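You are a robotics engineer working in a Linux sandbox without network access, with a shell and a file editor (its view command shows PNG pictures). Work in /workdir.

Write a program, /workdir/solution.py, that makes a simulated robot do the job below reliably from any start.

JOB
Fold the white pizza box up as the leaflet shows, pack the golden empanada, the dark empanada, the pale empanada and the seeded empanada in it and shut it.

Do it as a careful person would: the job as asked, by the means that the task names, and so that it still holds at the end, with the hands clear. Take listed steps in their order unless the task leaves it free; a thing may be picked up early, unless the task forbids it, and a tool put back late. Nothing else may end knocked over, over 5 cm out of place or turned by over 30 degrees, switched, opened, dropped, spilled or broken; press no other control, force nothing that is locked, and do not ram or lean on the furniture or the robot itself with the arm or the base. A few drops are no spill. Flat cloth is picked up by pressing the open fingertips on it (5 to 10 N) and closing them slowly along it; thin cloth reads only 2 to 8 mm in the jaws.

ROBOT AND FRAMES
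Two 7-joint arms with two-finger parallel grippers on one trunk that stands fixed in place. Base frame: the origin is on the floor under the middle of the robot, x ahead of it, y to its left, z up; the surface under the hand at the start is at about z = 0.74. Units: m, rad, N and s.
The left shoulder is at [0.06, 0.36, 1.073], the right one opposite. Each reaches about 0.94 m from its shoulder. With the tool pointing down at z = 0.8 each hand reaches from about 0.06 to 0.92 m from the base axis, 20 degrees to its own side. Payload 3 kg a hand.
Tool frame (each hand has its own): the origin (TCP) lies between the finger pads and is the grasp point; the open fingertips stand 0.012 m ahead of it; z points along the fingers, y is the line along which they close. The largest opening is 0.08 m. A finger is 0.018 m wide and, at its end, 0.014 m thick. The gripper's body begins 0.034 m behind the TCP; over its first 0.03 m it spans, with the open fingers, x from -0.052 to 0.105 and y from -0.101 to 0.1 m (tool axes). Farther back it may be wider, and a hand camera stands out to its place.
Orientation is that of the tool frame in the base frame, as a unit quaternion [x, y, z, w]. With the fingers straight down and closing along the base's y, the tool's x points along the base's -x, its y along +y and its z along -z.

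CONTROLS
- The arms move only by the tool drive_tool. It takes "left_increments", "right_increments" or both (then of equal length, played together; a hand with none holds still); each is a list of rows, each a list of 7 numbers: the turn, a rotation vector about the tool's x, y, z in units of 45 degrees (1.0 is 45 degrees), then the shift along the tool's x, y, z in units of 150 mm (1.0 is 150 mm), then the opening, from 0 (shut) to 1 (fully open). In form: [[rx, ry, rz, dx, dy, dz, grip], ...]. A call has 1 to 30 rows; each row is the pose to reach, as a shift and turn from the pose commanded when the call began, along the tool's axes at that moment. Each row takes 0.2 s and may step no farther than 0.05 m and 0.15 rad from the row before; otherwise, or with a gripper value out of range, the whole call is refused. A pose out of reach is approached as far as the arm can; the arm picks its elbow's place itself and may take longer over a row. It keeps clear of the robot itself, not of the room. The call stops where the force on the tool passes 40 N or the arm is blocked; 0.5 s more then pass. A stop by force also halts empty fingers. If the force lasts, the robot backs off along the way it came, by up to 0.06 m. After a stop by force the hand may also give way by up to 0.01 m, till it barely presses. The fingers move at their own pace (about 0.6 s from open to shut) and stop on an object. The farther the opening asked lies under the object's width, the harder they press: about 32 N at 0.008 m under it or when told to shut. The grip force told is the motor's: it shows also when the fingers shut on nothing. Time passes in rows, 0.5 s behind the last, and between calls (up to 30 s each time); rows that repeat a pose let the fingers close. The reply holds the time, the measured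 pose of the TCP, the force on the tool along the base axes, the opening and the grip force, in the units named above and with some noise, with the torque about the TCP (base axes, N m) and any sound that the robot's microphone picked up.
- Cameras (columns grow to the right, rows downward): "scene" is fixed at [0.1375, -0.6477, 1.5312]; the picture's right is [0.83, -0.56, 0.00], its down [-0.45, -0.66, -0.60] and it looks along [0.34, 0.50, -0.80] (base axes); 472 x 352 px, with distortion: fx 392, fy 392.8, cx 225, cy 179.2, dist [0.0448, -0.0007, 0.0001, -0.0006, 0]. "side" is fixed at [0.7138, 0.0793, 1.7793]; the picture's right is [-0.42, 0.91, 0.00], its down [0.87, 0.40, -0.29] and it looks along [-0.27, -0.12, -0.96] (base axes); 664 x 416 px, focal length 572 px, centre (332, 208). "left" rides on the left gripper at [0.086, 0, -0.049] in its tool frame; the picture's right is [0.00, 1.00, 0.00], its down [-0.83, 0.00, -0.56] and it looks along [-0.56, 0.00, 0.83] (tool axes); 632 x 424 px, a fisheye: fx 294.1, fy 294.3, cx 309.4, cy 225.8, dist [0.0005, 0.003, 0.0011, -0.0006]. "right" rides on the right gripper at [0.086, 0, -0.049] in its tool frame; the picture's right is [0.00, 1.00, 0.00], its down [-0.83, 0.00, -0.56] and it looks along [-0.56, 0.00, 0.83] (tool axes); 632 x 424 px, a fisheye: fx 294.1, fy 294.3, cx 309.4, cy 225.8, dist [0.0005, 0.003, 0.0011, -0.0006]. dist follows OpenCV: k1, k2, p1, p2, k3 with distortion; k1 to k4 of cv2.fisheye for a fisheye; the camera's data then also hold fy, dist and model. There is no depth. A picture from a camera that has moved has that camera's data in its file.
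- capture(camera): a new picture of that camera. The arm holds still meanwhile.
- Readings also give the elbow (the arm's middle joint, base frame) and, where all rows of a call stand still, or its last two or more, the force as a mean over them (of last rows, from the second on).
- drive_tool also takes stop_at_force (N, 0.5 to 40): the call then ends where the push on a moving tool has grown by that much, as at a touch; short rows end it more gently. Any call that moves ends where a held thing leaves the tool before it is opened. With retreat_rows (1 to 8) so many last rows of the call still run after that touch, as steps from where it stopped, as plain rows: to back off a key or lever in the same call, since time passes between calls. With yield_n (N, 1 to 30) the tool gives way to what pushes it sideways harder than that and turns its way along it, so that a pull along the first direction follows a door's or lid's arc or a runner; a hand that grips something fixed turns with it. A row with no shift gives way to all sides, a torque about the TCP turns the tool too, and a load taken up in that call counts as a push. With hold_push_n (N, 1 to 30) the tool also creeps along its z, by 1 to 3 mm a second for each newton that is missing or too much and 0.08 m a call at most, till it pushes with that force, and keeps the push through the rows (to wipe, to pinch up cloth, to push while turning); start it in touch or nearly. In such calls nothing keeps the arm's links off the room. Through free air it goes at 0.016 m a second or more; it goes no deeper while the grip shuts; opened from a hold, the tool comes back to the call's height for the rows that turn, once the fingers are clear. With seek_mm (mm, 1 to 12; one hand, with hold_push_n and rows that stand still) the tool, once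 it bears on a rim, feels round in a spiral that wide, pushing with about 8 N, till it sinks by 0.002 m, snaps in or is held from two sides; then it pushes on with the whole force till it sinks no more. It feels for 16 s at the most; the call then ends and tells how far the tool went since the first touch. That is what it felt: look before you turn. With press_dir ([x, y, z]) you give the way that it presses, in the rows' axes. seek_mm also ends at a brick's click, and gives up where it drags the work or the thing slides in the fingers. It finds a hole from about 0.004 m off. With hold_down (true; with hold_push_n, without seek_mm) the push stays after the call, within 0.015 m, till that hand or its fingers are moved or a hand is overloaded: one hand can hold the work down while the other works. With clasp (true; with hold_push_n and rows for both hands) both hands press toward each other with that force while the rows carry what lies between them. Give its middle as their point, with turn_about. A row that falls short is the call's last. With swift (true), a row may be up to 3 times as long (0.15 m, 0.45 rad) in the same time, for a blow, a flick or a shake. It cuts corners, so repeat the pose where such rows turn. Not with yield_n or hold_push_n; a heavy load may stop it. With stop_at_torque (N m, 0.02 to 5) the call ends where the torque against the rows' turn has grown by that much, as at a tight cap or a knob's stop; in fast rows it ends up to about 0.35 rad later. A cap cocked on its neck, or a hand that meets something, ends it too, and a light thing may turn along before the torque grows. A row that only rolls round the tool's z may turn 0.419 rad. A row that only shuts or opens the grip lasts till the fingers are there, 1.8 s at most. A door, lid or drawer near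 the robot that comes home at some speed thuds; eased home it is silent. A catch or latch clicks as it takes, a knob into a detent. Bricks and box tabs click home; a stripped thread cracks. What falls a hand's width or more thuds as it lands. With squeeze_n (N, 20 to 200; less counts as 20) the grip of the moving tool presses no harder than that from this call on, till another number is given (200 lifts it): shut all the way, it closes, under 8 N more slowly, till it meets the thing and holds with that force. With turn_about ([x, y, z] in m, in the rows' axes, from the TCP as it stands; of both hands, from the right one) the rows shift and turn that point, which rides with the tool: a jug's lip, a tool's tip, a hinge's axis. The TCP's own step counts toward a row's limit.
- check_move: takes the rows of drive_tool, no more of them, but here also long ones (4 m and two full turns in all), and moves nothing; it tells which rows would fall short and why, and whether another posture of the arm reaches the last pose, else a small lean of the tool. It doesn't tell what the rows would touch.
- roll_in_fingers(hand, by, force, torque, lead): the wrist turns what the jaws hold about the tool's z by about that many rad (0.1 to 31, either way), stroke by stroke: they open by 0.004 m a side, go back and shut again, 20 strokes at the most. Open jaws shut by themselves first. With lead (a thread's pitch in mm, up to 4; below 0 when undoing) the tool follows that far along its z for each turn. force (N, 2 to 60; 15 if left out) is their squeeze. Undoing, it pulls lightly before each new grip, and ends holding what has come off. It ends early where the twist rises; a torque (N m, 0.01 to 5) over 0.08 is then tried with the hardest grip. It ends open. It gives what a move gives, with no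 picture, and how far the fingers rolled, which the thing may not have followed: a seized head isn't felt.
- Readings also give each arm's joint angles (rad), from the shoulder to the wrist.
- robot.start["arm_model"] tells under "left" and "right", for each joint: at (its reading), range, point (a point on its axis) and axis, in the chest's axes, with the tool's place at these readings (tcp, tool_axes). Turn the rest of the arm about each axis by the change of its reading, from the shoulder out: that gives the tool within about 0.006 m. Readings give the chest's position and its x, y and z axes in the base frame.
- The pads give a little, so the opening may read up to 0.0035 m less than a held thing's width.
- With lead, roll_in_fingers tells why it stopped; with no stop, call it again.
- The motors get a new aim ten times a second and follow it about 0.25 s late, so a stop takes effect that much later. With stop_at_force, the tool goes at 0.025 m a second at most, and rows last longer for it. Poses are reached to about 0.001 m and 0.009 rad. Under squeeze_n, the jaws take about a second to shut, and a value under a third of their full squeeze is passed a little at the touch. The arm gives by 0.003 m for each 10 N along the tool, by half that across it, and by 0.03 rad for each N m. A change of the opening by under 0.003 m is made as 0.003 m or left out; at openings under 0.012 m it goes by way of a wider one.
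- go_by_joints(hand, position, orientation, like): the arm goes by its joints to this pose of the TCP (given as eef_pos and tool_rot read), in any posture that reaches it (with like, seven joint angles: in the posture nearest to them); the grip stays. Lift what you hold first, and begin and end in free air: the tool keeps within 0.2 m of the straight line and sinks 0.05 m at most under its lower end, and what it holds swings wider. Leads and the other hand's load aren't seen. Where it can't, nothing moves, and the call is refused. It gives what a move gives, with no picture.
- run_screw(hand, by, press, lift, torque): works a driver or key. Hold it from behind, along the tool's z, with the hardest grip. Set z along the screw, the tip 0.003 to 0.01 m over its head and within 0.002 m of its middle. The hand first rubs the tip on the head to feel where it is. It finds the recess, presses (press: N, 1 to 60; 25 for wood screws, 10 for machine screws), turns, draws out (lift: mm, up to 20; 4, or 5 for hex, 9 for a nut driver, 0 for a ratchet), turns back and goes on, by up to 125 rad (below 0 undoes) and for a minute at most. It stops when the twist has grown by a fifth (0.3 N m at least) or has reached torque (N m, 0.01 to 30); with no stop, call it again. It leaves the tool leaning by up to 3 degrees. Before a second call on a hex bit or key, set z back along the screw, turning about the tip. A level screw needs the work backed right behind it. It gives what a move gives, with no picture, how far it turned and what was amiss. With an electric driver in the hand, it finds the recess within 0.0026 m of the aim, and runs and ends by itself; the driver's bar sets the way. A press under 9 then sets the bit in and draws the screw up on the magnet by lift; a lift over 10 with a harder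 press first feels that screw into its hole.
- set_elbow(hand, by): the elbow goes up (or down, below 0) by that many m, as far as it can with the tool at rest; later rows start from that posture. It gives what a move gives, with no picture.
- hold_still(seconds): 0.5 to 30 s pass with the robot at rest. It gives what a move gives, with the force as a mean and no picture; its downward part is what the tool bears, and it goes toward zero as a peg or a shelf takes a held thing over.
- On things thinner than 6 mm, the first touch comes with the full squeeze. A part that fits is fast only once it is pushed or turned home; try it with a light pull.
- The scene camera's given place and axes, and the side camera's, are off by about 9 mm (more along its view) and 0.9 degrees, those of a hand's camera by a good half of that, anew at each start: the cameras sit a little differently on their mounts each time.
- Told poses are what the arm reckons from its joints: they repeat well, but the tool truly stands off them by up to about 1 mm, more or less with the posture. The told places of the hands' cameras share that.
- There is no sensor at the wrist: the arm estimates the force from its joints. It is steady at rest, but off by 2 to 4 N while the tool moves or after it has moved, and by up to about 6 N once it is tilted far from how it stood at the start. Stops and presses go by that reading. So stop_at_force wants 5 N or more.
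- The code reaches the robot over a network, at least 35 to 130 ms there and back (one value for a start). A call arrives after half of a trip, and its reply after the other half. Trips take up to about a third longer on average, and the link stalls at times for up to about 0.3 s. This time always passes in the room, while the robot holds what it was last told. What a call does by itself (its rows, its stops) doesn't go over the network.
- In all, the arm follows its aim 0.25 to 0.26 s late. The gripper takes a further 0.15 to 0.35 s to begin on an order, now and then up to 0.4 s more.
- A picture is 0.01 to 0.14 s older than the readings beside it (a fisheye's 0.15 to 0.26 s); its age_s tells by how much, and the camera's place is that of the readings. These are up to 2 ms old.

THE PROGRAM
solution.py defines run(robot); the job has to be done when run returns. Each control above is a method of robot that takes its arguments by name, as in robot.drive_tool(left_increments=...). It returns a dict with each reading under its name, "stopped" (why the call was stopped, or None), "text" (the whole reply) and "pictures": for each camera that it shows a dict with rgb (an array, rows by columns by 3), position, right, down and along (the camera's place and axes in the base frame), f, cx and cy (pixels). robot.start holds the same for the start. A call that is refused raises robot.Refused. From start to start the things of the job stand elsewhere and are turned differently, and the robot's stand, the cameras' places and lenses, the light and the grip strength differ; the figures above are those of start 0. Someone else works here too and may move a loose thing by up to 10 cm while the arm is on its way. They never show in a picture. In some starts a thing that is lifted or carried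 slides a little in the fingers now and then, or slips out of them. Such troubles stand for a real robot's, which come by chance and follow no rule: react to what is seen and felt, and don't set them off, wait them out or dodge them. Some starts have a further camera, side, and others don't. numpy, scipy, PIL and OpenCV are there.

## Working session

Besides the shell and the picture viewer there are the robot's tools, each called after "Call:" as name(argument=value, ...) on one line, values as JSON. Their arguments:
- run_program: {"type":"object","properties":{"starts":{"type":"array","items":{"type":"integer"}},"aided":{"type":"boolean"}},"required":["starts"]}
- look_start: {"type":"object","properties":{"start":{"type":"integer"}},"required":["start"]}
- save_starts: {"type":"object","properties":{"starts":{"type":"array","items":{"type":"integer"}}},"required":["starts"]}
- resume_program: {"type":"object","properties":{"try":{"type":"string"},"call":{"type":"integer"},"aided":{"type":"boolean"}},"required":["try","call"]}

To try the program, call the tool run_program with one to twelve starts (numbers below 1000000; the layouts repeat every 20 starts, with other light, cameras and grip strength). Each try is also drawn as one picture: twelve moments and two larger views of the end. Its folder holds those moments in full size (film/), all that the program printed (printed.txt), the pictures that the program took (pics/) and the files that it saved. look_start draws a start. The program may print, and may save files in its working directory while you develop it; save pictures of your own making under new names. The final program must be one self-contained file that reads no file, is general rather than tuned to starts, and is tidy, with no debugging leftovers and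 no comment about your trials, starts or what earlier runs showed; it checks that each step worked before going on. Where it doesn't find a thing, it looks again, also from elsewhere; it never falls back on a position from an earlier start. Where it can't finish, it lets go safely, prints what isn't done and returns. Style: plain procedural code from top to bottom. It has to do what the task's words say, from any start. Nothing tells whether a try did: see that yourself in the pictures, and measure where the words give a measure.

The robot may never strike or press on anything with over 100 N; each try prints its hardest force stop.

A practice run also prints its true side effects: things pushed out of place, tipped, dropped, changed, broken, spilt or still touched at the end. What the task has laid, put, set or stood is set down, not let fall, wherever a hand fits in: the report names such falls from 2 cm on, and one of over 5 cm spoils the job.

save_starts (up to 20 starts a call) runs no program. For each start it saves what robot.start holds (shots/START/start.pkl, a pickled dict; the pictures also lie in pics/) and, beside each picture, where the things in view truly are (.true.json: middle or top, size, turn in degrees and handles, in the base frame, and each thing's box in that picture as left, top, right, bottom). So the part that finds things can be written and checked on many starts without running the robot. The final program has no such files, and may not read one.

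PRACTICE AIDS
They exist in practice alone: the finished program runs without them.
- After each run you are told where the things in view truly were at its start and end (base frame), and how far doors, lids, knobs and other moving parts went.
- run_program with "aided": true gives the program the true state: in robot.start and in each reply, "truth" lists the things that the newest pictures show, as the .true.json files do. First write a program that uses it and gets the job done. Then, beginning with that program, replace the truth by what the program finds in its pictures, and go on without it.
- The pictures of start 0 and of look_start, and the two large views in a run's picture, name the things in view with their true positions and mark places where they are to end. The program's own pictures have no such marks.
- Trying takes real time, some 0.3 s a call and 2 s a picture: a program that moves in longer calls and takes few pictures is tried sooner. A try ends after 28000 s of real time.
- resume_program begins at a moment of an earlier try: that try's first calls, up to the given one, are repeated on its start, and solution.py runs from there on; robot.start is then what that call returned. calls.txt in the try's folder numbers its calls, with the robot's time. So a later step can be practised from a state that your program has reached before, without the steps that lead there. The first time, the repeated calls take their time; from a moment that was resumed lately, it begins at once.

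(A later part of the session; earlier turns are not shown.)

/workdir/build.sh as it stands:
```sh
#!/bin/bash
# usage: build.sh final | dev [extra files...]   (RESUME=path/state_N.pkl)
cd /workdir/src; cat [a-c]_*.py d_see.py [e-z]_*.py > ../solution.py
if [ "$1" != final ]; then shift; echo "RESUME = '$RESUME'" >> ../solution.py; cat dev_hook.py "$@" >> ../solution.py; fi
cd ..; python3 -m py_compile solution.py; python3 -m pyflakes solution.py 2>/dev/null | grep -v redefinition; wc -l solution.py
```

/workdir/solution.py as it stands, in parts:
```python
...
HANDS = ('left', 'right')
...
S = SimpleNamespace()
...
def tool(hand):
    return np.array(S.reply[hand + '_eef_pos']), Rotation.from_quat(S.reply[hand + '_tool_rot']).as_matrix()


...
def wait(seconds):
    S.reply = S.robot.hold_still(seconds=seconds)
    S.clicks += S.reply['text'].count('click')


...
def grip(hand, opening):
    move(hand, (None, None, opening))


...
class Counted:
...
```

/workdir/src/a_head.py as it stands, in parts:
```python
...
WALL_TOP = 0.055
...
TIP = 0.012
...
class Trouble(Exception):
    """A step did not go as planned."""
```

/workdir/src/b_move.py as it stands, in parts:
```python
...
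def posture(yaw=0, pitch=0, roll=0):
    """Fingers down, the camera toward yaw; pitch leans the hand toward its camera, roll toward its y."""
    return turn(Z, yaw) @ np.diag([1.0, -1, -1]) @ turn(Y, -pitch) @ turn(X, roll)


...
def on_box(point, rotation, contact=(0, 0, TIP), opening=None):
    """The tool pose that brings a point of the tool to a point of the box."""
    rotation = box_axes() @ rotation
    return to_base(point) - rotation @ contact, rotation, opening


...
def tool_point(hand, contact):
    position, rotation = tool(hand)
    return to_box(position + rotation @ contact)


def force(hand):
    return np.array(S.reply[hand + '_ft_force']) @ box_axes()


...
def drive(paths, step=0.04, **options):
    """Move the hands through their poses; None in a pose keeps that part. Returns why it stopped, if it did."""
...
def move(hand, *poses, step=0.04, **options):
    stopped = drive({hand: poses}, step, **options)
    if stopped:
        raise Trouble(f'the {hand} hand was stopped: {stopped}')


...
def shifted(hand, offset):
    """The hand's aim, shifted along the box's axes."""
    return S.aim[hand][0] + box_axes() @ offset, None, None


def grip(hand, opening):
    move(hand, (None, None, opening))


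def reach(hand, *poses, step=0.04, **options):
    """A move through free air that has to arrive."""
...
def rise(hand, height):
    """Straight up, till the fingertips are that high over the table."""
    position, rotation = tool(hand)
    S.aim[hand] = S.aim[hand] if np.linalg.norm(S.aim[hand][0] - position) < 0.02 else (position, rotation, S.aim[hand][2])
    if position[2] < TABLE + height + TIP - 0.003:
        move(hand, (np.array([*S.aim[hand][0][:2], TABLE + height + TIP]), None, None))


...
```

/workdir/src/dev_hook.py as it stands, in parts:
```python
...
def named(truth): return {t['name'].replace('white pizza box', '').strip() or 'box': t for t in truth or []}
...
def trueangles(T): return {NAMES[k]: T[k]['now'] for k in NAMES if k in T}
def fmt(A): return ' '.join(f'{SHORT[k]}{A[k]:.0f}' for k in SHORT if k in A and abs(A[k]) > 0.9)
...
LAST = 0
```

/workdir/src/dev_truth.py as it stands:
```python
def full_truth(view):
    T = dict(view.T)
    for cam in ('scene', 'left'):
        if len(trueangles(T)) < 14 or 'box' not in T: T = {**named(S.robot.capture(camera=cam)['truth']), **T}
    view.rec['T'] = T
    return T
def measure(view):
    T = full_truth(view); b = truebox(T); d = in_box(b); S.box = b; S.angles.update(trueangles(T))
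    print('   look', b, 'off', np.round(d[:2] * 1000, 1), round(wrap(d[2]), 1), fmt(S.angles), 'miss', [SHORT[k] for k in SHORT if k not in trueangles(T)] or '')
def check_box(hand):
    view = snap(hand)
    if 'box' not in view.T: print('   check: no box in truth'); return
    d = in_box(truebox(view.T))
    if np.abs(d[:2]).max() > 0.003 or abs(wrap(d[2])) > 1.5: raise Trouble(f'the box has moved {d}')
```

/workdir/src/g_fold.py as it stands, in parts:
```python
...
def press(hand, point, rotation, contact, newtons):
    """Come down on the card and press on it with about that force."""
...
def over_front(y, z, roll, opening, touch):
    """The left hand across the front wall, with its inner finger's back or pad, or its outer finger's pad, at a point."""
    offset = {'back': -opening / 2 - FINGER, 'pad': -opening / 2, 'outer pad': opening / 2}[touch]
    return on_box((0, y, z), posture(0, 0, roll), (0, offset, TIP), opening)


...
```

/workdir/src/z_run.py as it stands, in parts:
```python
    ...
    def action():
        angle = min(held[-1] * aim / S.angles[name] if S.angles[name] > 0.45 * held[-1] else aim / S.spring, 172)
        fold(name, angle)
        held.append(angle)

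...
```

Call:
resume_program(try="056_start1", call=513, aided=true)

```text
start 1: the program ran to its end; ended at 979 s after 24 calls; force stops 0; side effects: baked empanada is still touched; picture: runs/057_start1/film.png
truly, at the start (base frame, m): white pizza box middle [0.455, -0.273, 0.741], turned 171.0 degrees; golden empanada middle [0.431, 0.119, 0.767], turned 117.0 degrees; white pizza box inside top [0.455, -0.275, 0.743], turned 171.0 degrees; dark empanada middle [0.499, 0.161, 0.767], turned 124.0 degrees; pale empanada middle [0.37, 0.224, 0.767], turned 126.0 degrees; seeded empanada middle [0.439, 0.263, 0.767], turned 119.0 degrees; white pizza box left side middle [0.581, -0.292, 0.741], turned to 0.0 degrees (shut 90.0, open 0.0); white pizza box left front ear middle [0.598, -0.176, 0.741], turned to -0.0 degrees (shut 90.0, open 0.0); leaflet middle [0.791, -0.179, 0.873], turned -92.0 degrees; white pizza box left back ear middle [0.563, -0.408, 0.741], turned to 0.0 degrees (shut 90.0, open 0.0); white pizza box front wall middle [0.473, -0.157, 0.741], turned to -0.0 degrees (shut 90.0, open 0.0); white pizza box wall top middle [0.477, -0.129, 0.741], turned to -0.0 degrees (shut 90.0, open 0.0); white pizza box inner wall middle [0.481, -0.101, 0.741], turned to -0.0 degrees (shut 90.0, open 0.0); white pizza box back wall middle [0.438, -0.389, 0.741], turned to -0.0 degrees (shut 90.0, open 0.0); serving board middle [0.438, 0.192, 0.747], turned 31.0 degrees; white pizza box right side middle [0.33, -0.254, 0.741], turned to 0.0 degrees (shut 90.0, open 0.0)
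truly, at the end (base frame, m): white pizza box middle [0.501, -0.082, 0.741], turned -176.0 degrees; golden empanada middle [0.43, 0.119, 0.767], turned 116.0 degrees; white pizza box inside top [0.501, -0.083, 0.743], turned -176.0 degrees; dark empanada middle [0.499, 0.161, 0.767], turned 124.0 degrees; pale empanada middle [0.37, 0.224, 0.767], turned 126.0 degrees; seeded empanada middle [0.439, 0.263, 0.767], turned 119.0 degrees; serving board middle [0.438, 0.192, 0.747], turned 31.0 degrees; white pizza box right front ear middle [0.422, 0.001, 0.768], turned to 89.6 degrees (shut 90.0, open 0.0); white pizza box front wall middle [0.495, 0.01, 0.767], turned to 89.5 degrees (shut 90.0, open 0.0); white pizza box wall top middle [0.495, 0.007, 0.793], turned to 81.6 degrees (shut 90.0, open 0.0); white pizza box inner wall middle [0.495, 0.003, 0.768], turned to 97.5 degrees (shut 90.0, open 0.0); white pizza box left front ear middle [0.567, 0.012, 0.767], turned to 89.6 degrees (shut 90.0, open 0.0); white pizza box right side middle [0.4, -0.089, 0.767], turned to 88.8 degrees (shut 90.0, open 0.0); white pizza box left side middle [0.603, -0.074, 0.767], turned to 89.6 degrees (shut 90.0, open 0.0); white pizza box lid flap middle [0.52, -0.349, 0.885], turned to 83.7 degrees (shut 90.0, open 0.0); white pizza box right back ear middle [0.434, -0.176, 0.768], turned to 87.0 degrees (shut 90.0, open 0.0)
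truly, parts that move: white pizza box left side turns from 90 (shut) to 0 (open) degrees: 0 at the start, 0 to 148.8 on the way, 89.6 at the end; white pizza box left front ear turns from 90 (shut) to 0 (open) degrees: -0 at the start, -36.6 to 142.5 on the way, 89.6 at the end; white pizza box left back ear turns from 90 (shut) to 0 (open) degrees: 0 at the start, -36.5 to 147.9 on the way, 87.6 at the end; white pizza box front wall turns from 90 (shut) to 0 (open) degrees: -0 at the start, -0 to 90.6 on the way, 89.5 at the end; white pizza box wall top turns from 90 (shut) to 0 (open) degrees: -0 at the start, -0 to 98.3 on the way, 81.6 at the end; white pizza box inner wall turns from 90 (shut) to 0 (open) degrees: -0 at the start, -0 to 108.6 on the way, 97.5 at the end; white pizza box back wall turns from 90 (shut) to 0 (open) degrees: -0 at the start, -0.6 to 34.1 on the way, 34.1 at the end; white pizza box right side turns from 90 (shut) to 0 (open) degrees: 0 at the start, 0 to 147.6 on the way, 88.8 at the end
{'name': 'golden empanada', 'centre': [0.431, 0.119, 0.767], 'size': [0.088, 0.05, 0.026], 'yaw': 117.0, 'tilt': 0, 'foot_top_z': [0.754, 0.78]} [0.431 0.117 0.771] 116.24441773407023
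0.052 [(52.2, 0.0)]
0.049 [(49.2, 0.2), (49.2, 0.3), (49.2, 0.6)]
0.046 [(46.6, 6.2), (46.6, 6.5), (46.6, 5.8)]
0.056 [(55.9, 0.1)]
0.0455 [(47.0, 5.0), (47.0, 4.5), (47.0, 5.1)]
0.056 [(55.9, 0.0)]
0.0445 [(46.2, 8.2), (46.2, 8.2), (46.2, 8.5)]
0.056 [(56.2, 0.0)]
0.0435 [(45.9, 10.4), (45.9, 9.8), (45.9, 10.0)]
0.056 [(55.9, 0.1)]
0.047 [(47.7, 3.4), (47.7, 3.4), (47.7, 3.5)]
```

```bash
cd /workdir; cat > src/dev_x.py <<'E'
def run(robot):
    S.robot = Counted(robot); S.reply = robot.start; S.offset = 513; S.clicks = 0
    S.aim = {h: (*tool(h), 0.066) for h in HANDS}
    for opening in np.arange(0.0455, 0.043, -0.001):
        grip('left', opening); print(opening, S.reply['left_width'], S.reply['left_grasp_force'])
        wait(0.6); print(opening, S.reply['left_width'], S.reply['left_grasp_force'], S.reply['left_ft_force'])
        grip('left', 0.056); print('open', S.reply['left_width'], S.reply['left_grasp_force'])
E
./build.sh dev dev_truth.py dev_x.py; grep -n "0.0455" -B6 -A10 runs/056_start1/solution.py | head -40; ls runs/056_start1/pics | tail -22 | tr '\n' ' '
```

```text
1207 solution.py
994-    yaw += wrap(2 * (place[2] - yaw)) / 2
995-    fly('left', over(place, CARRY, yaw, 0.066), CARRY)
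996-    if np.linalg.norm(nearest_empanada(snap('left'), place, 0.03).place[:2] - place[:2]) > 0.007:
997-        raise Trouble('the empanada has moved')
998-    move('left', over(place, ground(place) + 0.035, yaw))
999-    move('left', over(place, ground(place) + 0.005, yaw), stop_at_force=6)
1000:    for opening in np.arange(0.0455, 0.04, -0.001):
1001-        grip('left', opening)
1002-        wait(0.6)
1003-        if S.reply['left_grasp_force'] > 2.8:
1004-            break
1005-        grip('left', 0.056)
1006-    else:
1007-        raise Trouble('the fingers find no empanada')
1008-    rise('left', CARRY)
1009-    return wrap(yaw - place[2])
1010-
588_left.json 588_left.png 598_left.json 598_left.png 599_scene.json 599_scene.png 600_left.json 600_left.png 605_right.json 605_right.png 606_scene.json 606_scene.png 607_left.json 607_left.png 614_right.json 614_right.png 634_right.json 634_right.png 635_scene.json 635_scene.png 636_left.json 636_left.png 
```

Call:
resume_program(try="056_start1", call=513, aided=true)

```text
start 1: the program crashed; ended at 955 s after 1 calls; force stops 0; side effects: baked empanada broken; picture: runs/058_start1/film.png
truly, at the start (base frame, m): white pizza box middle [0.455, -0.273, 0.741], turned 171.0 degrees; golden empanada middle [0.431, 0.119, 0.767], turned 117.0 degrees; white pizza box inside top [0.455, -0.275, 0.743], turned 171.0 degrees; dark empanada middle [0.499, 0.161, 0.767], turned 124.0 degrees; pale empanada middle [0.37, 0.224, 0.767], turned 126.0 degrees; seeded empanada middle [0.439, 0.263, 0.767], turned 119.0 degrees; white pizza box left side middle [0.581, -0.292, 0.741], turned to 0.0 degrees (shut 90.0, open 0.0); white pizza box left front ear middle [0.598, -0.176, 0.741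], turned to -0.0 degrees (shut 90.0, open 0.0); leaflet middle [0.791, -0.179, 0.873], turned -92.0 degrees; white pizza box left back ear middle [0.563, -0.408, 0.741], turned to 0.0 degrees (shut 90.0, open 0.0); white pizza box front wall middle [0.473, -0.157, 0.741], turned to -0.0 degrees (shut 90.0, open 0.0); white pizza box wall top middle [0.477, -0.129, 0.741], turned to -0.0 degrees (shut 90.0, open 0.0); white pizza box inner wall middle [0.481, -0.101, 0.741], turned to -0.0 degrees (shut 90.0, open 0.0); white pizza box back wall middle [0.438, -0.389, 0.741], turned to -0.0 degrees (shut 90.0, open 0.0); serving board middle [0.438, 0.192, 0.747], turned 31.0 degrees; white pizza box right side middle [0.33, -0.254, 0.741], turned to 0.0 degrees (shut 90.0, open 0.0)
truly, at the end (base frame, m): white pizza box middle [0.501, -0.082, 0.741], turned -176.0 degrees; golden empanada middle [0.43, 0.119, 0.767], turned 116.0 degrees; white pizza box inside top [0.501, -0.083, 0.743], turned -176.0 degrees; dark empanada middle [0.499, 0.161, 0.767], turned 124.0 degrees; pale empanada middle [0.37, 0.224, 0.767], turned 126.0 degrees; seeded empanada middle [0.439, 0.263, 0.767], turned 119.0 degrees; serving board middle [0.438, 0.192, 0.747], turned 31.0 degrees; white pizza box front wall middle [0.495, 0.01, 0.767], turned to 89.5 degrees (shut 90.0, open 0.0); white pizza box wall top middle [0.495, 0.007, 0.793], turned to 81.6 degrees (shut 90.0, open 0.0); white pizza box inner wall middle [0.495, 0.003, 0.768], turned to 97.5 degrees (shut 90.0, open 0.0); white pizza box right side middle [0.4, -0.089, 0.767], turned to 88.8 degrees (shut 90.0, open 0.0); white pizza box left side middle [0.603, -0.074, 0.767], turned to 89.6 degrees (shut 90.0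, open 0.0); white pizza box lid flap middle [0.52, -0.349, 0.885], turned to 83.7 degrees (shut 90.0, open 0.0); white pizza box right back ear middle [0.434, -0.176, 0.768], turned to 87.0 degrees (shut 90.0, open 0.0); white pizza box left back ear middle [0.581, -0.166, 0.767], turned to 87.6 degrees (shut 90.0, open 0.0); white pizza box back wall middle [0.509, -0.194, 0.756], turned to 34.1 degrees (shut 90.0, open 0.0)
truly, parts that move: white pizza box left side turns from 90 (shut) to 0 (open) degrees: 0 at the start, 0 to 89.6 on the way, 89.6 at the end; white pizza box left front ear turns from 90 (shut) to 0 (open) degrees: -0 at the start, -0 to -0 on the way, -0 at the end; white pizza box left back ear turns from 90 (shut) to 0 (open) degrees: 0 at the start, 0 to 87.6 on the way, 87.6 at the end; white pizza box front wall turns from 90 (shut) to 0 (open) degrees: -0 at the start, -0 to 89.5 on the way, 89.5 at the end; white pizza box wall top turns from 90 (shut) to 0 (open) degrees: -0 at the start, -0 to 81.6 on the way, 81.6 at the end; white pizza box inner wall turns from 90 (shut) to 0 (open) degrees: -0 at the start, -0 to 97.5 on the way, 97.5 at the end; white pizza box back wall turns from 90 (shut) to 0 (open) degrees: -0 at the start, -0 to 34.1 on the way, 34.1 at the end; white pizza box right side turns from 90 (shut) to 0 (open) degrees: 0 at the start, 0 to 88.8 on the way, 88.8 at the end
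   !1 stopped in row 1 (left hand): the held thing left the tool ['<module>', 'run', 'grip']
Traceback (most recent call last):
  File "solution.py", line 1205, in run
    grip('left', opening); print(opening, S.reply['left_width'], S.reply['left_grasp_force'])
    ~~~~^^^^^^^^^^^^^^^^^
  File "solution.py", line 155, in grip
    move(hand, (None, None, opening))
    ~~~~^^^^^^^^^^^^^^^^^^^^^^^^^^^^^
  File "solution.py", line 138, in move
    raise Trouble(f'the {hand} hand was stopped: {stopped}')
<run_path>.Trouble: the left hand was stopped: stopped in row 1 (left hand): the held thing left the tool; the commanded pose is now the measured one
```

```bash
cd /workdir
python3 - <<'E'
p='/workdir/src/i_pack.py'; s=open(p).read()
a=s.index("    for opening in np.arange(0.0455"); b=s.index("    else:\n        raise Trouble('the fingers find no empanada')")
s=s[:a]+'''    grip('left', 0.06)
    grip('left', 0.0555)
    for opening in np.arange(0.0473, 0.042, -0.0008):
        grip('left', opening + 0.004)
        grip('left', opening)
        wait(0.6)
        if S.reply['left_grasp_force'] > 2.3:
            break
'''+s[b:]
open(p,'w').write(s)
p='/workdir/src/b_move.py'; s=open(p).read()
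s=s.replace("""def grip(hand, opening):
    move(hand, (None, None, opening))""","""def grip(hand, opening):
    drive({hand: [(None, None, opening)]})""")
open(p,'w').write(s)
E
cat > src/dev_x.py <<'E'
def look():
    S.robot.capture(camera='right')
_wait = wait
def wait(s):
    _wait(s)
    if s in (6,): S.robot.capture(camera='left'); globals()['TRACE'] = ('fold_front',)
_w2 = _work
def _work(stage, action, done):
    action()
    for f in (20, 28):
        for x in (0, 0.055, -0.055):
            rise('left', 0.07); reach('left', on_box((x, -0.088, 0.07), posture(), opening=0))
            press('left', np.array((x, -0.088, WALL_TOP)), posture(), Z * TIP, f); print(f, x, force('left'), tool_point('left', Z * TIP), fmt(trueangles(named(S.reply['truth']))))
ONLY = 'nW fW F T I nF fF'.split()
SKIP = 6; LAST = 7
E
RESUME=/workdir/runs/056_start18/state_207.pkl ./build.sh dev dev_truth.py dev_x.py
```

```text
1217 solution.py
```

Call:
resume_program(try="056_start18", call=207, aided=true)

```text
start 18: the program ran to its end; ended at 560 s after 102 calls; force stops 0; side effects: empanada box is still touched; empanada box inner is still touched; picture: runs/059_start18/film.png
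truly, at the start (base frame, m): white pizza box middle [0.542, -0.082, 0.741], turned 177.0 degrees; golden empanada middle [0.73, 0.349, 0.767], turned -169.0 degrees; white pizza box inside top [0.542, -0.084, 0.743], turned 177.0 degrees; dark empanada middle [0.708, 0.426, 0.767], turned -162.0 degrees; pale empanada middle [0.613, 0.318, 0.767], turned -160.0 degrees; seeded empanada middle [0.594, 0.396, 0.767], turned -167.0 degrees; serving board middle [0.661, 0.375, 0.747], turned 105.0 degrees; white pizza box left side middle [0.669, -0.088, 0.741], turned to 0.0 degrees (shut 90.0, open 0.0); white pizza box back wall middle [0.537, -0.199, 0.741], turned to -0.0 degrees (shut 90.0, open 0.0); white pizza box left back ear middle [0.663, -0.205, 0.741], turned to 0.0 degrees (shut 90.0, open 0.0); white pizza box front wall middle [0.548, 0.035, 0.741], turned to -0.0 degrees (shut 90.0, open 0.0); white pizza box left front ear middle [0.675, 0.029, 0.741], turned to -0.0 degrees (shut 90.0, open 0.0); white pizza box wall top middle [0.549, 0.064, 0.741], turned to -0.0 degrees (shut 90.0, open 0.0); white pizza box right side middle [0.415, -0.076, 0.741], turned to 0.0 degrees (shut 90.0, open 0.0); white pizza box right back ear middle [0.41, -0.192, 0.741], turned to 0.0 degrees (shut 90.0, open 0.0); white pizza box inner wall middle [0.551, 0.092, 0.741], turned to -0.0 degrees (shut 90.0, open 0.0)
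truly, at the end (base frame, m): white pizza box middle [0.52, -0.233, 0.741], turned -179.0 degrees; golden empanada middle [0.73, 0.349, 0.767], turned -169.0 degrees; white pizza box inside top [0.52, -0.234, 0.743], turned -179.0 degrees; dark empanada middle [0.708, 0.426, 0.767], turned -162.0 degrees; pale empanada middle [0.613, 0.318, 0.767], turned -160.0 degrees; seeded empanada middle [0.594, 0.396, 0.767], turned -167.0 degrees; white pizza box back wall middle [0.523, -0.35, 0.742], turned to 0.1 degrees (shut 90.0, open 0.0); white pizza box left front ear middle [0.59, -0.145, 0.767], turned to 95.3 degrees (shut 90.0, open 0.0); white pizza box inner wall middle [0.518, -0.138, 0.791], turned to 68.2 degrees (shut 90.0, open 0.0); white pizza box wall top middle [0.517, -0.112, 0.786], turned to 53.0 degrees (shut 90.0, open 0.0); white pizza box front wall middle [0.518, -0.126, 0.762], turned to 53.8 degrees (shut 90.0, open 0.0); white pizza box left back ear middle [0.595, -0.32, 0.767], turned to 87.3 degrees (shut 90.0, open 0.0); white pizza box right back ear middle [0.449, -0.324, 0.767], turned to 87.2 degrees (shut 90.0, open 0.0); white pizza box left side middle [0.622, -0.23, 0.767], turned to 90.3 degrees (shut 90.0, open 0.0); white pizza box right front ear middle [0.446, -0.149, 0.767], turned to 95.4 degrees (shut 90.0, open 0.0); white pizza box right side middle [0.419, -0.235, 0.767], turned to 90.2 degrees (shut 90.0, open 0.0)
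truly, parts that move: white pizza box left side turns from 90 (shut) to 0 (open) degrees: 0 at the start, 0 to 146.8 on the way, 90.3 at the end; white pizza box back wall turns from 90 (shut) to 0 (open) degrees: -0 at the start, -0.9 to 0.2 on the way, 0.1 at the end; white pizza box left back ear turns from 90 (shut) to 0 (open) degrees: 0 at the start, -27.9 to 148.2 on the way, 87.3 at the end; white pizza box front wall turns from 90 (shut) to 0 (open) degrees: -0 at the start, -0 to 90.6 on the way, 53.8 at the end; white pizza box left front ear turns from 90 (shut) to 0 (open) degrees: -0 at the start, -27.9 to 143.4 on the way, 95.3 at the end; white pizza box wall top turns from 90 (shut) to 0 (open) degrees: -0 at the start, -0.1 to 98 on the way, 53 at the end; white pizza box right side turns from 90 (shut) to 0 (open) degrees: 0 at the start, 0 to 147 on the way, 90.2 at the end; white pizza box right back ear turns from 90 (shut) to 0 (open) degrees: 0 at the start, -28.5 to 148.3 on the way, 87.2 at the end
 fW89 F90 T80 I86 nF90 fF90 b[0 1]-0 L[0.4 -83.2 22.1]f[3 -2 11]w17 R[-1. 77.4 9.8]f[2 -2 26]w32
  254 nW88 fW88 F89 T78 I90 nF90 fF90 b[0 1]-0 L[0.6 -84.1 22.1]f[2 -1 8]w15 R[-1.1 77.5 9.8]f[0 -2 28]w32
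  255 nW88 fW88 F89 T78 I91 nF90 fF90 b[0 1]-0 L[0.3 -84.4 21.6]f[1 1 5]w15 R[-1.1 77.6 9.8]f[1 -2 28]w32
  256 nW88 fW88 F89 T77 I92 nF90 fF90 b[0 1]-0 L[0.2 -84.2 21.2]f[0 2 5]w15 R[-1.2 77.5 9.8]f[1 -1 27]w32
  257 nW88 fW88 F89 T77 I92 nF90 fF90 b[0 1]-0 L[0.3 -84.5 21. ]f[0 0 6]w15 R[-1.2 77.3 9.8]f[1 -1 28]w32
  258 nW88 fW88 F89 T77 I92 nF90 fF90 b[0 1]-0 L[0.3 -84.6 20.9]f[1 0 6]w15 R[-1.1 77.3 9.8]f[1 -1 28]w32
  259 nW88 fW88 F89 T76 I93 nF90 fF90 b[0 1]-0 L[0.4 -84.5 20.6]f[1 -1 6]w15 R[-1.1 77.3 9.8]f[1 -1 27]w32
  260 nW88 fW88 F90 T73 I96 nF91 fF91 b[0 1]-0 L[0.3 -84.4 20.4]f[2 -2 7]w16 R[-1.1 77.3 9.8]f[1 -1 27]w32
  261 nW88 fW88 F90 T69 I108 nF90 fF90 b[-1  1]-0 L[0.1 -86.1 20.4]f[1 -4 7]w11 R[-1.1 77.3 9.8]f[1 -1 27]w32
  262 nW88 fW88 F88 T72 I92 nF90 fF90 b[-1  1]-0 L[0.3 -87.2 17.3]f[1 1 0]w31 R[-1.2 77.4 9.8]f[1 -1 28]w32
  263 nW88 fW87 F52 T54 I59 nF85 fF85 b[-1  1]-0 L[-0. -87.9 75.3]f[0 -1 0]w30 R[-1.2 77.3 9.8]f[0 -2 27]w32
  264 nW88 fW87 F52 T54 I59 nF85 fF85 b[-1  1]-0 L[0.4 -88.1 75.5]f[0 -1 1]w0 R[-1.2 77.5 9.8]f[0 -2 27]w32
  265 nW88 fW87 F52 T56 I60 nF85 fF85 b[-1  1]-0 L[0.2 -87.7 60.3]f[1 0 1]w0 R[-1.2 77.4 9.8]f[0 -2 27]w32
  266 nW90 fW90 F52 T56 I64 nF87 fF87 b[-1  1]-0 L[0.3 -86. 55.2]f[2 0 6]w0 R[-1.1 77.4 9.8]f[0 -2 26]w32
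  267 nW90 fW90 F52 T56 I64 nF88 fF88 b[-1  1]-0 L[0.1 -85.7 54.4]f[1 -1 10]w0 R[-1. 77.4 9.8]f[0 -2 26]w32
  268 nW90 fW90 F52 T56 I65 nF88 fF88 b[-1  1]-0 L[0.1 -85.7 54.3]f[3 -1 13]w0 R[-1. 77.4 9.8]f[0 -2 26]w32
  269 nW90 fW90 F53 T56 I65 nF89 fF89 b[-1  1]-0 L[0.1 -85.6 54.2]f[4 -2 15]w0 R[-0.9 77.3 9.8]f[0 -2 26]w32
  270 nW90 fW90 F53 T56 I65 nF91 fF90 b[-1  1]-0 L[-0. -85.3 54.1]f[3 -1 15]w0 R[-0.9 77.4 9.8]f[0 -2 26]w32
20 0 [ 6.812 -3.196 21.8  ] [ 0.001 -0.085  0.054] nW90 fW90 F53 T54 I67 nF92 fF92 nB87 fB87
20 0.055 [ 3.544 -2.002 18.2  ] [ 0.055 -0.085  0.054] nW90 fW90 F52 T54 I67 nF89 fF89 nB87 fB87
20 -0.055 [ 6.018 -2.973 18.4  ] [-0.055 -0.085  0.054] nW90 fW90 F53 T55 I66 nF89 fF89 nB87 fB87
28 0 [ 8.205 -6.937 28.1  ] [-0.    -0.084  0.054] nW90 fW90 F54 T53 I68 nF96 fF96 nB87 fB87
28 0.055 [ 5.786 -4.067 25.7  ] [ 0.055 -0.085  0.054] nW90 fW90 F53 T52 I69 nF92 fF92 nB87 fB87
28 -0.055 [ 7.823 -6.326 27.8  ] [-0.055 -0.085  0.054] nW90 fW90 F54 T53 I68 nF95 fF95 nB87 fB87
```

```bash
cd /workdir; cut -c1-150 runs/059_start18/printed.txt | sed 's/ R\[.*//' | head -32
```

```text
[208] fold_front
  233 nW85 fW84 F88 T5 I5 nF89 fF89 b[0 2]-0 L[ 0.3 -121.2 83.1]f[1 -3 2]w45
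  234 nW85 fW84 F90 T11 I9 nF91 fF91 b[0 2]-0 L[ 0.1 -108. 74.5]f[1 -4 3]w45
  235 nW85 fW84 F91 T21 I13 nF92 fF92 b[0 2]-0 L[-0.3 -97.5 66.5]f[2 -4 6]w46
  236 nW85 fW84 F91 T30 I13 nF92 fF92 b[0 2]-0 L[-0.1 -94.1 61.7]f[0 -2 7]w46
  237 nW85 fW84 F91 T41 I13 nF92 fF93 b[0 2]-0 L[-0.2 -93.6 56.6]f[-2 0 7]w46
  238 nW85 fW84 F89 T59 I12 nF92 fF93 b[0 2]-0 L[-0.4 -94.7 53.9]f[2 0 8]w46
  239 nW87 fW87 F88 T81 I9 nF94 fF94 b[0 2]-0 L[-0.4 -89.7 52.1]f[1 -2 8]w36
  240 nW90 fW90 F88 T98 I14 nF90 fF90 b[0 2]-0 L[-0.8 -86.2 47.9]f[0 -2 14]w30
  241 nW90 fW90 F88 T98 I48 nF90 fF90 b[0 2]-0 L[-0.3 -84.6 32.8]f[0 3 8]w31
  242 nW90 fW90 F89 T97 I62 nF90 fF90 b[0 2]-0 L[0.8 -82.3 19.6]f[-1 3 5]w25
  243 nW90 fW90 F89 T97 I63 nF90 fF90 b[0 1]-0 L[0.8 -81.8 19.3]f[2 5 7]w22
  244 nW90 fW90 F89 T95 I65 nF90 fF90 b[0 1]-0 L[0.8 -81.8 19.3]f[1 -1 5]w21
  245 nW90 fW90 F89 T93 I68 nF90 fF90 b[0 1]-0 L[0.9 -82. 19.8]f[1 1 3]w20
  246 nW90 fW90 F89 T93 I68 nF90 fF90 b[0 1]-0 L[0.8 -82.4 20.5]f[1 2 4]w20
  247 nW90 fW90 F89 T93 I69 nF90 fF90 b[0 1]-0 L[0.8 -82.5 20.8]f[1 2 3]w19
  248 nW90 fW90 F89 T92 I69 nF90 fF90 b[0 1]-0 L[0.8 -82.3 21.6]f[1 1 6]w19
  249 nW90 fW90 F89 T92 I69 nF90 fF90 b[0 1]-0 L[0.6 -82.7 21.9]f[3 -1 6]w19
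  250 nW89 fW89 F89 T92 I70 nF90 fF90 b[0 1]-0 L[0.7 -82.7 22.3]f[4 -3 9]w19
  251 nW89 fW89 F90 T87 I75 nF90 fF90 b[0 1]-0 L[0.5 -82.3 22. ]f[3 -6 10]w20
  252 nW89 fW89 F90 T80 I85 nF90 fF90 b[0 1]-0 L[0.4 -82.8 22.1]f[4 -6 12]w17
  253 nW89 fW89 F90 T80 I86 nF90 fF90 b[0 1]-0 L[0.4 -83.2 22.1]f[3 -2 11]w17
  254 nW88 fW88 F89 T78 I90 nF90 fF90 b[0 1]-0 L[0.6 -84.1 22.1]f[2 -1 8]w15
  255 nW88 fW88 F89 T78 I91 nF90 fF90 b[0 1]-0 L[0.3 -84.4 21.6]f[1 1 5]w15
  256 nW88 fW88 F89 T77 I92 nF90 fF90 b[0 1]-0 L[0.2 -84.2 21.2]f[0 2 5]w15
  257 nW88 fW88 F89 T77 I92 nF90 fF90 b[0 1]-0 L[0.3 -84.5 21. ]f[0 0 6]w15
  258 nW88 fW88 F89 T77 I92 nF90 fF90 b[0 1]-0 L[0.3 -84.6 20.9]f[1 0 6]w15
  259 nW88 fW88 F89 T76 I93 nF90 fF90 b[0 1]-0 L[0.4 -84.5 20.6]f[1 -1 6]w15
  260 nW88 fW88 F90 T73 I96 nF91 fF91 b[0 1]-0 L[0.3 -84.4 20.4]f[2 -2 7]w16
  261 nW88 fW88 F90 T69 I108 nF90 fF90 b[-1  1]-0 L[0.1 -86.1 20.4]f[1 -4 7]w11
  262 nW88 fW88 F88 T72 I92 nF90 fF90 b[-1  1]-0 L[0.3 -87.2 17.3]f[1 1 0]w31
  263 nW88 fW87 F52 T54 I59 nF85 fF85 b[-1  1]-0 L[-0. -87.9 75.3]f[0 -1 0]w30
```

```bash
cd /workdir
cat > src/dev_x.py <<'E'
def run(robot):
    S.robot = Counted(robot); S.reply = robot.start; S.offset = 242; 
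    vars(S).update(pickle.load(open('/workdir/runs/056_start18/state_207.pkl', 'rb')))
    S.aim = {h: (*tool(h), 0.024) for h in HANDS}
    move('left', over_front(-0.094, 0.015, 0, 0.016, 'outer pad'), step=0.008)
    for k in range(5):
        for roll in (-4, -8, 0, 6):
            move('left', (*over_front(-0.0933, 0.0155, roll, S.reply['left_width'], 'outer pad')[:2], 0), step=0.004)
            print('      w', S.reply['left_width'], S.reply['left_grasp_force'])
        if S.reply['left_width'] < 0.0102: break
    move('left', (*over_front(-0.0933, 0.0135, 0, S.reply['left_width'], 'outer pad')[:2], 0), step=0.004)
    move('left', over_front(-0.103, 0.017, 0, 0.03, 'outer pad'))
    rise('left', 0.075)
    reach('left', on_box((0, -0.088, 0.075), posture(), opening=0))
    press('left', np.array((0, -0.088, WALL_TOP)), posture(), Z * TIP, 14)
TRACE = ('run',); ONLY = 'F T I'.split()
E
./build.sh dev dev_truth.py dev_x.py
```

```text
1218 solution.py
```

Call:
resume_program(try="059_start18", call=242, aided=true)

```text
start 18: the program crashed; ended at 493 s after 1 calls; force stops 1, the hardest at 40 N; side effects: empanada box is still touched; empanada box front is still touched; empanada box inner is still touched; picture: runs/060_start18/film.png
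truly, at the start (base frame, m): white pizza box middle [0.542, -0.082, 0.741], turned 177.0 degrees; golden empanada middle [0.73, 0.349, 0.767], turned -169.0 degrees; white pizza box inside top [0.542, -0.084, 0.743], turned 177.0 degrees; dark empanada middle [0.708, 0.426, 0.767], turned -162.0 degrees; pale empanada middle [0.613, 0.318, 0.767], turned -160.0 degrees; seeded empanada middle [0.594, 0.396, 0.767], turned -167.0 degrees; serving board middle [0.661, 0.375, 0.747], turned 105.0 degrees; white pizza box left side middle [0.669, -0.088, 0.741], turned to 0.0 degrees (shut 90.0, open 0.0); white pizza box back wall middle [0.537, -0.199, 0.741], turned to -0.0 degrees (shut 90.0, open 0.0); white pizza box left back ear middle [0.663, -0.205, 0.741], turned to 0.0 degrees (shut 90.0, open 0.0); white pizza box front wall middle [0.548, 0.035, 0.741], turned to -0.0 degrees (shut 90.0, open 0.0); white pizza box left front ear middle [0.675, 0.029, 0.741], turned to -0.0 degrees (shut 90.0, open 0.0); white pizza box wall top middle [0.549, 0.064, 0.741], turned to -0.0 degrees (shut 90.0, open 0.0); white pizza box right side middle [0.415, -0.076, 0.741], turned to 0.0 degrees (shut 90.0, open 0.0); white pizza box right back ear middle [0.41, -0.192, 0.741], turned to 0.0 degrees (shut 90.0, open 0.0); white pizza box inner wall middle [0.551, 0.092, 0.741], turned to -0.0 degrees (shut 90.0, open 0.0)
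truly, at the end (base frame, m): white pizza box middle [0.52, -0.233, 0.742], turned -179.0 degrees; golden empanada middle [0.73, 0.349, 0.767], turned -169.0 degrees; white pizza box inside top [0.52, -0.234, 0.743], turned -179.0 degrees; dark empanada middle [0.708, 0.426, 0.767], turned -162.0 degrees; pale empanada middle [0.613, 0.318, 0.767], turned -160.0 degrees; seeded empanada middle [0.594, 0.396, 0.767], turned -167.0 degrees; white pizza box inner wall middle [0.518, -0.156, 0.768], turned to 62.9 degrees (shut 90.0, open 0.0); white pizza box front wall middle [0.518, -0.141, 0.767], turned to 88.8 degrees (shut 90.0, open 0.0); white pizza box wall top middle [0.518, -0.144, 0.792], turned to 96.6 degrees (shut 90.0, open 0.0); white pizza box back wall middle [0.523, -0.35, 0.741], turned to 0.0 degrees (shut 90.0, open 0.0); white pizza box right front ear middle [0.446, -0.146, 0.767], turned to 89.6 degrees (shut 90.0, open 0.0); white pizza box left back ear middle [0.595, -0.321, 0.767], turned to 87.3 degrees (shut 90.0, open 0.0); white pizza box left front ear middle [0.59, -0.143, 0.767], turned to 89.6 degrees (shut 90.0, open 0.0); white pizza box right back ear middle [0.45, -0.324, 0.767], turned to 87.2 degrees (shut 90.0, open 0.0); white pizza box right side middle [0.419, -0.235, 0.767], turned to 90.5 degrees (shut 90.0, open 0.0); white pizza box left side middle [0.622, -0.23, 0.767], turned to 90.3 degrees (shut 90.0, open 0.0)
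truly, parts that move: white pizza box left side turns from 90 (shut) to 0 (open) degrees: 0 at the start, 0 to 90.3 on the way, 90.3 at the end; white pizza box back wall turns from 90 (shut) to 0 (open) degrees: -0 at the start, -0 to -0 on the way, 0 at the end; white pizza box left back ear turns from 90 (shut) to 0 (open) degrees: 0 at the start, 0 to 87.4 on the way, 87.3 at the end; white pizza box front wall turns from 90 (shut) to 0 (open) degrees: -0 at the start, -0 to 90.6 on the way, 88.8 at the end; white pizza box left front ear turns from 90 (shut) to 0 (open) degrees: -0 at the start, -0 to 94.1 on the way, 89.6 at the end; white pizza box wall top turns from 90 (shut) to 0 (open) degrees: -0 at the start, -0.1 to 98 on the way, 96.6 at the end; white pizza box right side turns from 90 (shut) to 0 (open) degrees: 0 at the start, 0 to 90.5 on the way, 90.5 at the end; white pizza box right back ear turns from 90 (shut) to 0 (open) degrees: 0 at the start, 0 to 87.3 on the way, 87.2 at the end
   !1 stopped in row 1 (right hand): the force on the tool passed its limit at 40 N (the readings are from after the stop) ['_run_code', '<module>', 'run']
  1 F89 T97 I63 b[-1  1]-0 L[0. -81.2 18.8]f[0 -1 1]w22 R[-1.6 77.3 10. ]f[1 -2 3]w32
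Traceback (most recent call last):
  File "solution.py", line 1207, in run
    move('left', over_front(-0.094, 0.015, 0, 0.016, 'outer pad'), step=0.008)
    ~~~~^^^^^^^^^^^^^^^^^^^^^^^^^^^^^^^^^^^^^^^^^^^^^^^^^^^^^^^^^^^^^^^^^^^^^^
  File "solution.py", line 138, in move
    raise Trouble(f'the {hand} hand was stopped: {stopped}')
<run_path>.Trouble: the left hand was stopped: stopped in row 1 (right hand): the force on the tool passed its limit at 40 N (the readings are from after the stop); the commanded pose is now the measured one
```

```bash
cd /workdir; python3 - <<'E'
p='/workdir/src/dev_x.py'; s=open(p).read()
s=s.replace("    move('left', over_front(-0.094, 0.015","    S.aim['left'] = over_front(-0.073, 0.016, 0, 0.024, 'pad'); S.aim['right'] = (*tool('right'), 0.032); wait(0.5); drive({'right': [shifted('right', Z * 0.003)]})\n    move('left', over_front(-0.094, 0.015")
open(p,'w').write(s)
E
./build.sh dev dev_truth.py dev_x.py
```

```text
1219 solution.py
```

Call:
resume_program(try="059_start18", call=242, aided=true)

```text
start 18: the program ran to its end; ended at 524 s after 31 calls; force stops 0; side effects: empanada box is still touched; empanada box roll is still touched; picture: runs/061_start18/film.png
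truly, at the start (base frame, m): white pizza box middle [0.542, -0.082, 0.741], turned 177.0 degrees; golden empanada middle [0.73, 0.349, 0.767], turned -169.0 degrees; white pizza box inside top [0.542, -0.084, 0.743], turned 177.0 degrees; dark empanada middle [0.708, 0.426, 0.767], turned -162.0 degrees; pale empanada middle [0.613, 0.318, 0.767], turned -160.0 degrees; seeded empanada middle [0.594, 0.396, 0.767], turned -167.0 degrees; serving board middle [0.661, 0.375, 0.747], turned 105.0 degrees; white pizza box left side middle [0.669, -0.088, 0.741], turned to 0.0 degrees (shut 90.0, open 0.0); white pizza box back wall middle [0.537, -0.199, 0.741], turned to -0.0 degrees (shut 90.0, open 0.0); white pizza box left back ear middle [0.663, -0.205, 0.741], turned to 0.0 degrees (shut 90.0, open 0.0); white pizza box front wall middle [0.548, 0.035, 0.741], turned to -0.0 degrees (shut 90.0, open 0.0); white pizza box left front ear middle [0.675, 0.029, 0.741], turned to -0.0 degrees (shut 90.0, open 0.0); white pizza box wall top middle [0.549, 0.064, 0.741], turned to -0.0 degrees (shut 90.0, open 0.0); white pizza box right side middle [0.415, -0.076, 0.741], turned to 0.0 degrees (shut 90.0, open 0.0); white pizza box right back ear middle [0.41, -0.192, 0.741], turned to 0.0 degrees (shut 90.0, open 0.0); white pizza box inner wall middle [0.551, 0.092, 0.741], turned to -0.0 degrees (shut 90.0, open 0.0)
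truly, at the end (base frame, m): white pizza box middle [0.52, -0.232, 0.741], turned -178.0 degrees; golden empanada middle [0.73, 0.349, 0.767], turned -169.0 degrees; white pizza box inside top [0.52, -0.233, 0.743], turned -178.0 degrees; dark empanada middle [0.708, 0.426, 0.767], turned -162.0 degrees; pale empanada middle [0.613, 0.318, 0.767], turned -160.0 degrees; seeded empanada middle [0.594, 0.396, 0.767], turned -167.0 degrees; white pizza box wall top middle [0.517, -0.144, 0.793], turned to 79.9 degrees (shut 90.0, open 0.0); white pizza box back wall middle [0.523, -0.349, 0.741], turned to 0.0 degrees (shut 90.0, open 0.0); white pizza box inner wall middle [0.518, -0.147, 0.769], turned to 99.2 degrees (shut 90.0, open 0.0); white pizza box front wall middle [0.517, -0.14, 0.767], turned to 90.5 degrees (shut 90.0, open 0.0); white pizza box left back ear middle [0.596, -0.319, 0.768], turned to 87.2 degrees (shut 90.0, open 0.0); white pizza box right back ear middle [0.449, -0.323, 0.768], turned to 87.2 degrees (shut 90.0, open 0.0); white pizza box right front ear middle [0.445, -0.145, 0.768], turned to 90.1 degrees (shut 90.0, open 0.0); white pizza box left front ear middle [0.59, -0.142, 0.768], turned to 90.1 degrees (shut 90.0, open 0.0); white pizza box left side middle [0.622, -0.229, 0.767], turned to 88.8 degrees (shut 90.0, open 0.0); white pizza box right side middle [0.418, -0.234, 0.767], turned to 88.8 degrees (shut 90.0, open 0.0)
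truly, parts that move: white pizza box left side turns from 90 (shut) to 0 (open) degrees: 0 at the start, 0 to 90.3 on the way, 88.8 at the end; white pizza box back wall turns from 90 (shut) to 0 (open) degrees: -0 at the start, -0 to 0.1 on the way, 0 at the end; white pizza box left back ear turns from 90 (shut) to 0 (open) degrees: 0 at the start, 0 to 87.4 on the way, 87.2 at the end; white pizza box front wall turns from 90 (shut) to 0 (open) degrees: -0 at the start, -0 to 90.5 on the way, 90.5 at the end; white pizza box left front ear turns from 90 (shut) to 0 (open) degrees: -0 at the start, -0 to 90.1 on the way, 90.1 at the end; white pizza box wall top turns from 90 (shut) to 0 (open) degrees: -0 at the start, -0 to 97.2 on the way, 79.9 at the end; white pizza box right side turns from 90 (shut) to 0 (open) degrees: 0 at the start, 0 to 90.5 on the way, 88.8 at the end; white pizza box right back ear turns from 90 (shut) to 0 (open) degrees: 0 at the start, 0 to 87.3 on the way, 87.2 at the end
17]w32
      w 0.0177 14.1
  8 F90 T79 I86 b[-1  2]-0 L[-0.4 -82.5 18.9]f[2 -2 7]w19 R[-0.7 77.3 9.7]f[1 -3 17]w32
      w 0.019 16.3
  9 F90 T79 I86 b[-1  2]-0 L[-0.3 -82.9 18.6]f[1 -7 9]w20 R[-0.8 77. 9.7]f[1 -2 17]w32
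      w 0.0203 19.3
  10 F90 T73 I96 b[-1  2]-0 L[-0.4 -83.2 18.1]f[1 -6 7]w15 R[-0.7 77.3 9.7]f[1 -2 17]w32
      w 0.0153 17.6
  11 F89 T72 I101 b[-1  2]-0 L[-0.3 -84.4 18.1]f[-2 1 4]w13 R[-0.8 77.5 9.7]f[1 -2 18]w32
      w 0.013 20.2
  12 F90 T70 I104 b[-1  2]-0 L[-0.1 -84.9 18.2]f[1 -1 5]w14 R[-0.7 77.4 9.7]f[1 -2 18]w32
      w 0.0138 19.9
  13 F90 T70 I110 b[-1  3]-0 L[-0.4 -86.8 17.8]f[1 -6 7]w11 R[-0.8 77.2 9.8]f[2 -1 18]w32
      w 0.0109 16.1
  14 F90 T72 I108 b[-1  2]-0 L[0.1 -86.1 17. ]f[-2 3 2]w9 R[-1. 77.1 9.7]f[2 -2 18]w32
      w 0.0094 14.3
  15 F90 T72 I108 b[0 2]-0 L[0.6 -86. 16.8]f[-2 5 0]w10 R[-0.7 77.7 9.7]f[2 0 16]w32
      w 0.0104 17.1
   !16 heard: click, click ['_run_code', '<module>', 'run']
  16 F90 T80 I101 b[0 1]-0 L[0.5 -87.7 16.2]f[1 -2 3]w10 R[-0.7 77.3 9.7]f[2 0 17]w32
      w 0.0099 15.8
  17 F90 T80 I101 b[0 1]-0 L[0.4 -88.2 16. ]f[2 -3 4]w11 R[-0.8 77.1 9.7]f[2 -1 16]w32
      w 0.0109 17.6
  18 F90 T80 I101 b[-1  1]-0 L[0.2 -87.7 15.6]f[-1 1 0]w10 R[-0.8 77.7 9.7]f[1 -1 16]w32
      w 0.0096 15.3
  19 F90 T80 I101 b[0 0]-0 L[0.3 -87.1 15.5]f[0 3 0]w10 R[-0.8 77.8 9.7]f[1 -2 17]w32
      w 0.0104 17.0
  20 F90 T80 I101 b[0 0]-0 L[0.2 -88.6 15.8]f[-1 -2 1]w10 R[-0.8 77.4 9.8]f[1 -2 17]w32
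      w 0.0096 15.9
  21 F90 T80 I101 b[-1  0]-0 L[0. -88.9 15.4]f[0 -2 2]w11 R[-0.8 77.4 9.7]f[1 -2 16]w32
      w 0.0109 18.1
  22 F90 T80 I101 b[-1  1]-0 L[-0. -87.7 15.2]f[-1 -1 0]w10 R[-1.1 77. 9.7]f[1 -2 18]w32
      w 0.0096 15.0
  23 F90 T80 I101 b[0 0]-0 L[0.5 -87.2 15.1]f[-1 2 0]w10 R[-0.8 77.8 9.7]f[1 -1 19]w32
      w 0.0104 16.9
  24 F90 T80 I101 b[0 0]-0 L[0.5 -88.1 15. ]f[4 -3 5]w9 R[-0.8 77. 9.7]f[1 -1 19]w32
  25 F90 T80 I100 b[0 0]-0 L[0.1 -87.7 16.8]f[1 -1 0]w30 R[-0.8 77.4 9.7]f[1 -1 19]w32
  26 F90 T80 I100 b[0 0]-0 L[0.5 -87.7 74.3]f[0 -1 -1]w30 R[-0.9 77.4 9.7]f[1 -1 18]w32
  27 F90 T80 I100 b[0 0]-0 L[0.6 -87.7 74.7]f[0 0 0]w0 R[-0.8 77.5 9.7]f[1 -1 19]w32
  28 F90 T80 I100 b[0 0]-0 L[0.7 -87.5 59.3]f[0 -1 0]w0 R[-0.8 77.4 9.7]f[1 -1 18]w32
  29 F90 T80 I100 b[0 0]-0 L[-0.1 -87. 55. ]f[2 -2 6]w0 R[-0.7 77.3 9.7]f[1 -1 18]w32
  30 F90 T80 I99 b[0 0]-0 L[-0.2 -86.5 54.8]f[5 -3 12]w0 R[-0.7 77.2 9.7]f[1 -1 18]w32
  31 F90 T80 I99 b[0 0]-0 L[0. -86.3 54.7]f[4 -4 14]w0 R[-0.7 77.2 9.7]f[2 -1 18]w32
```

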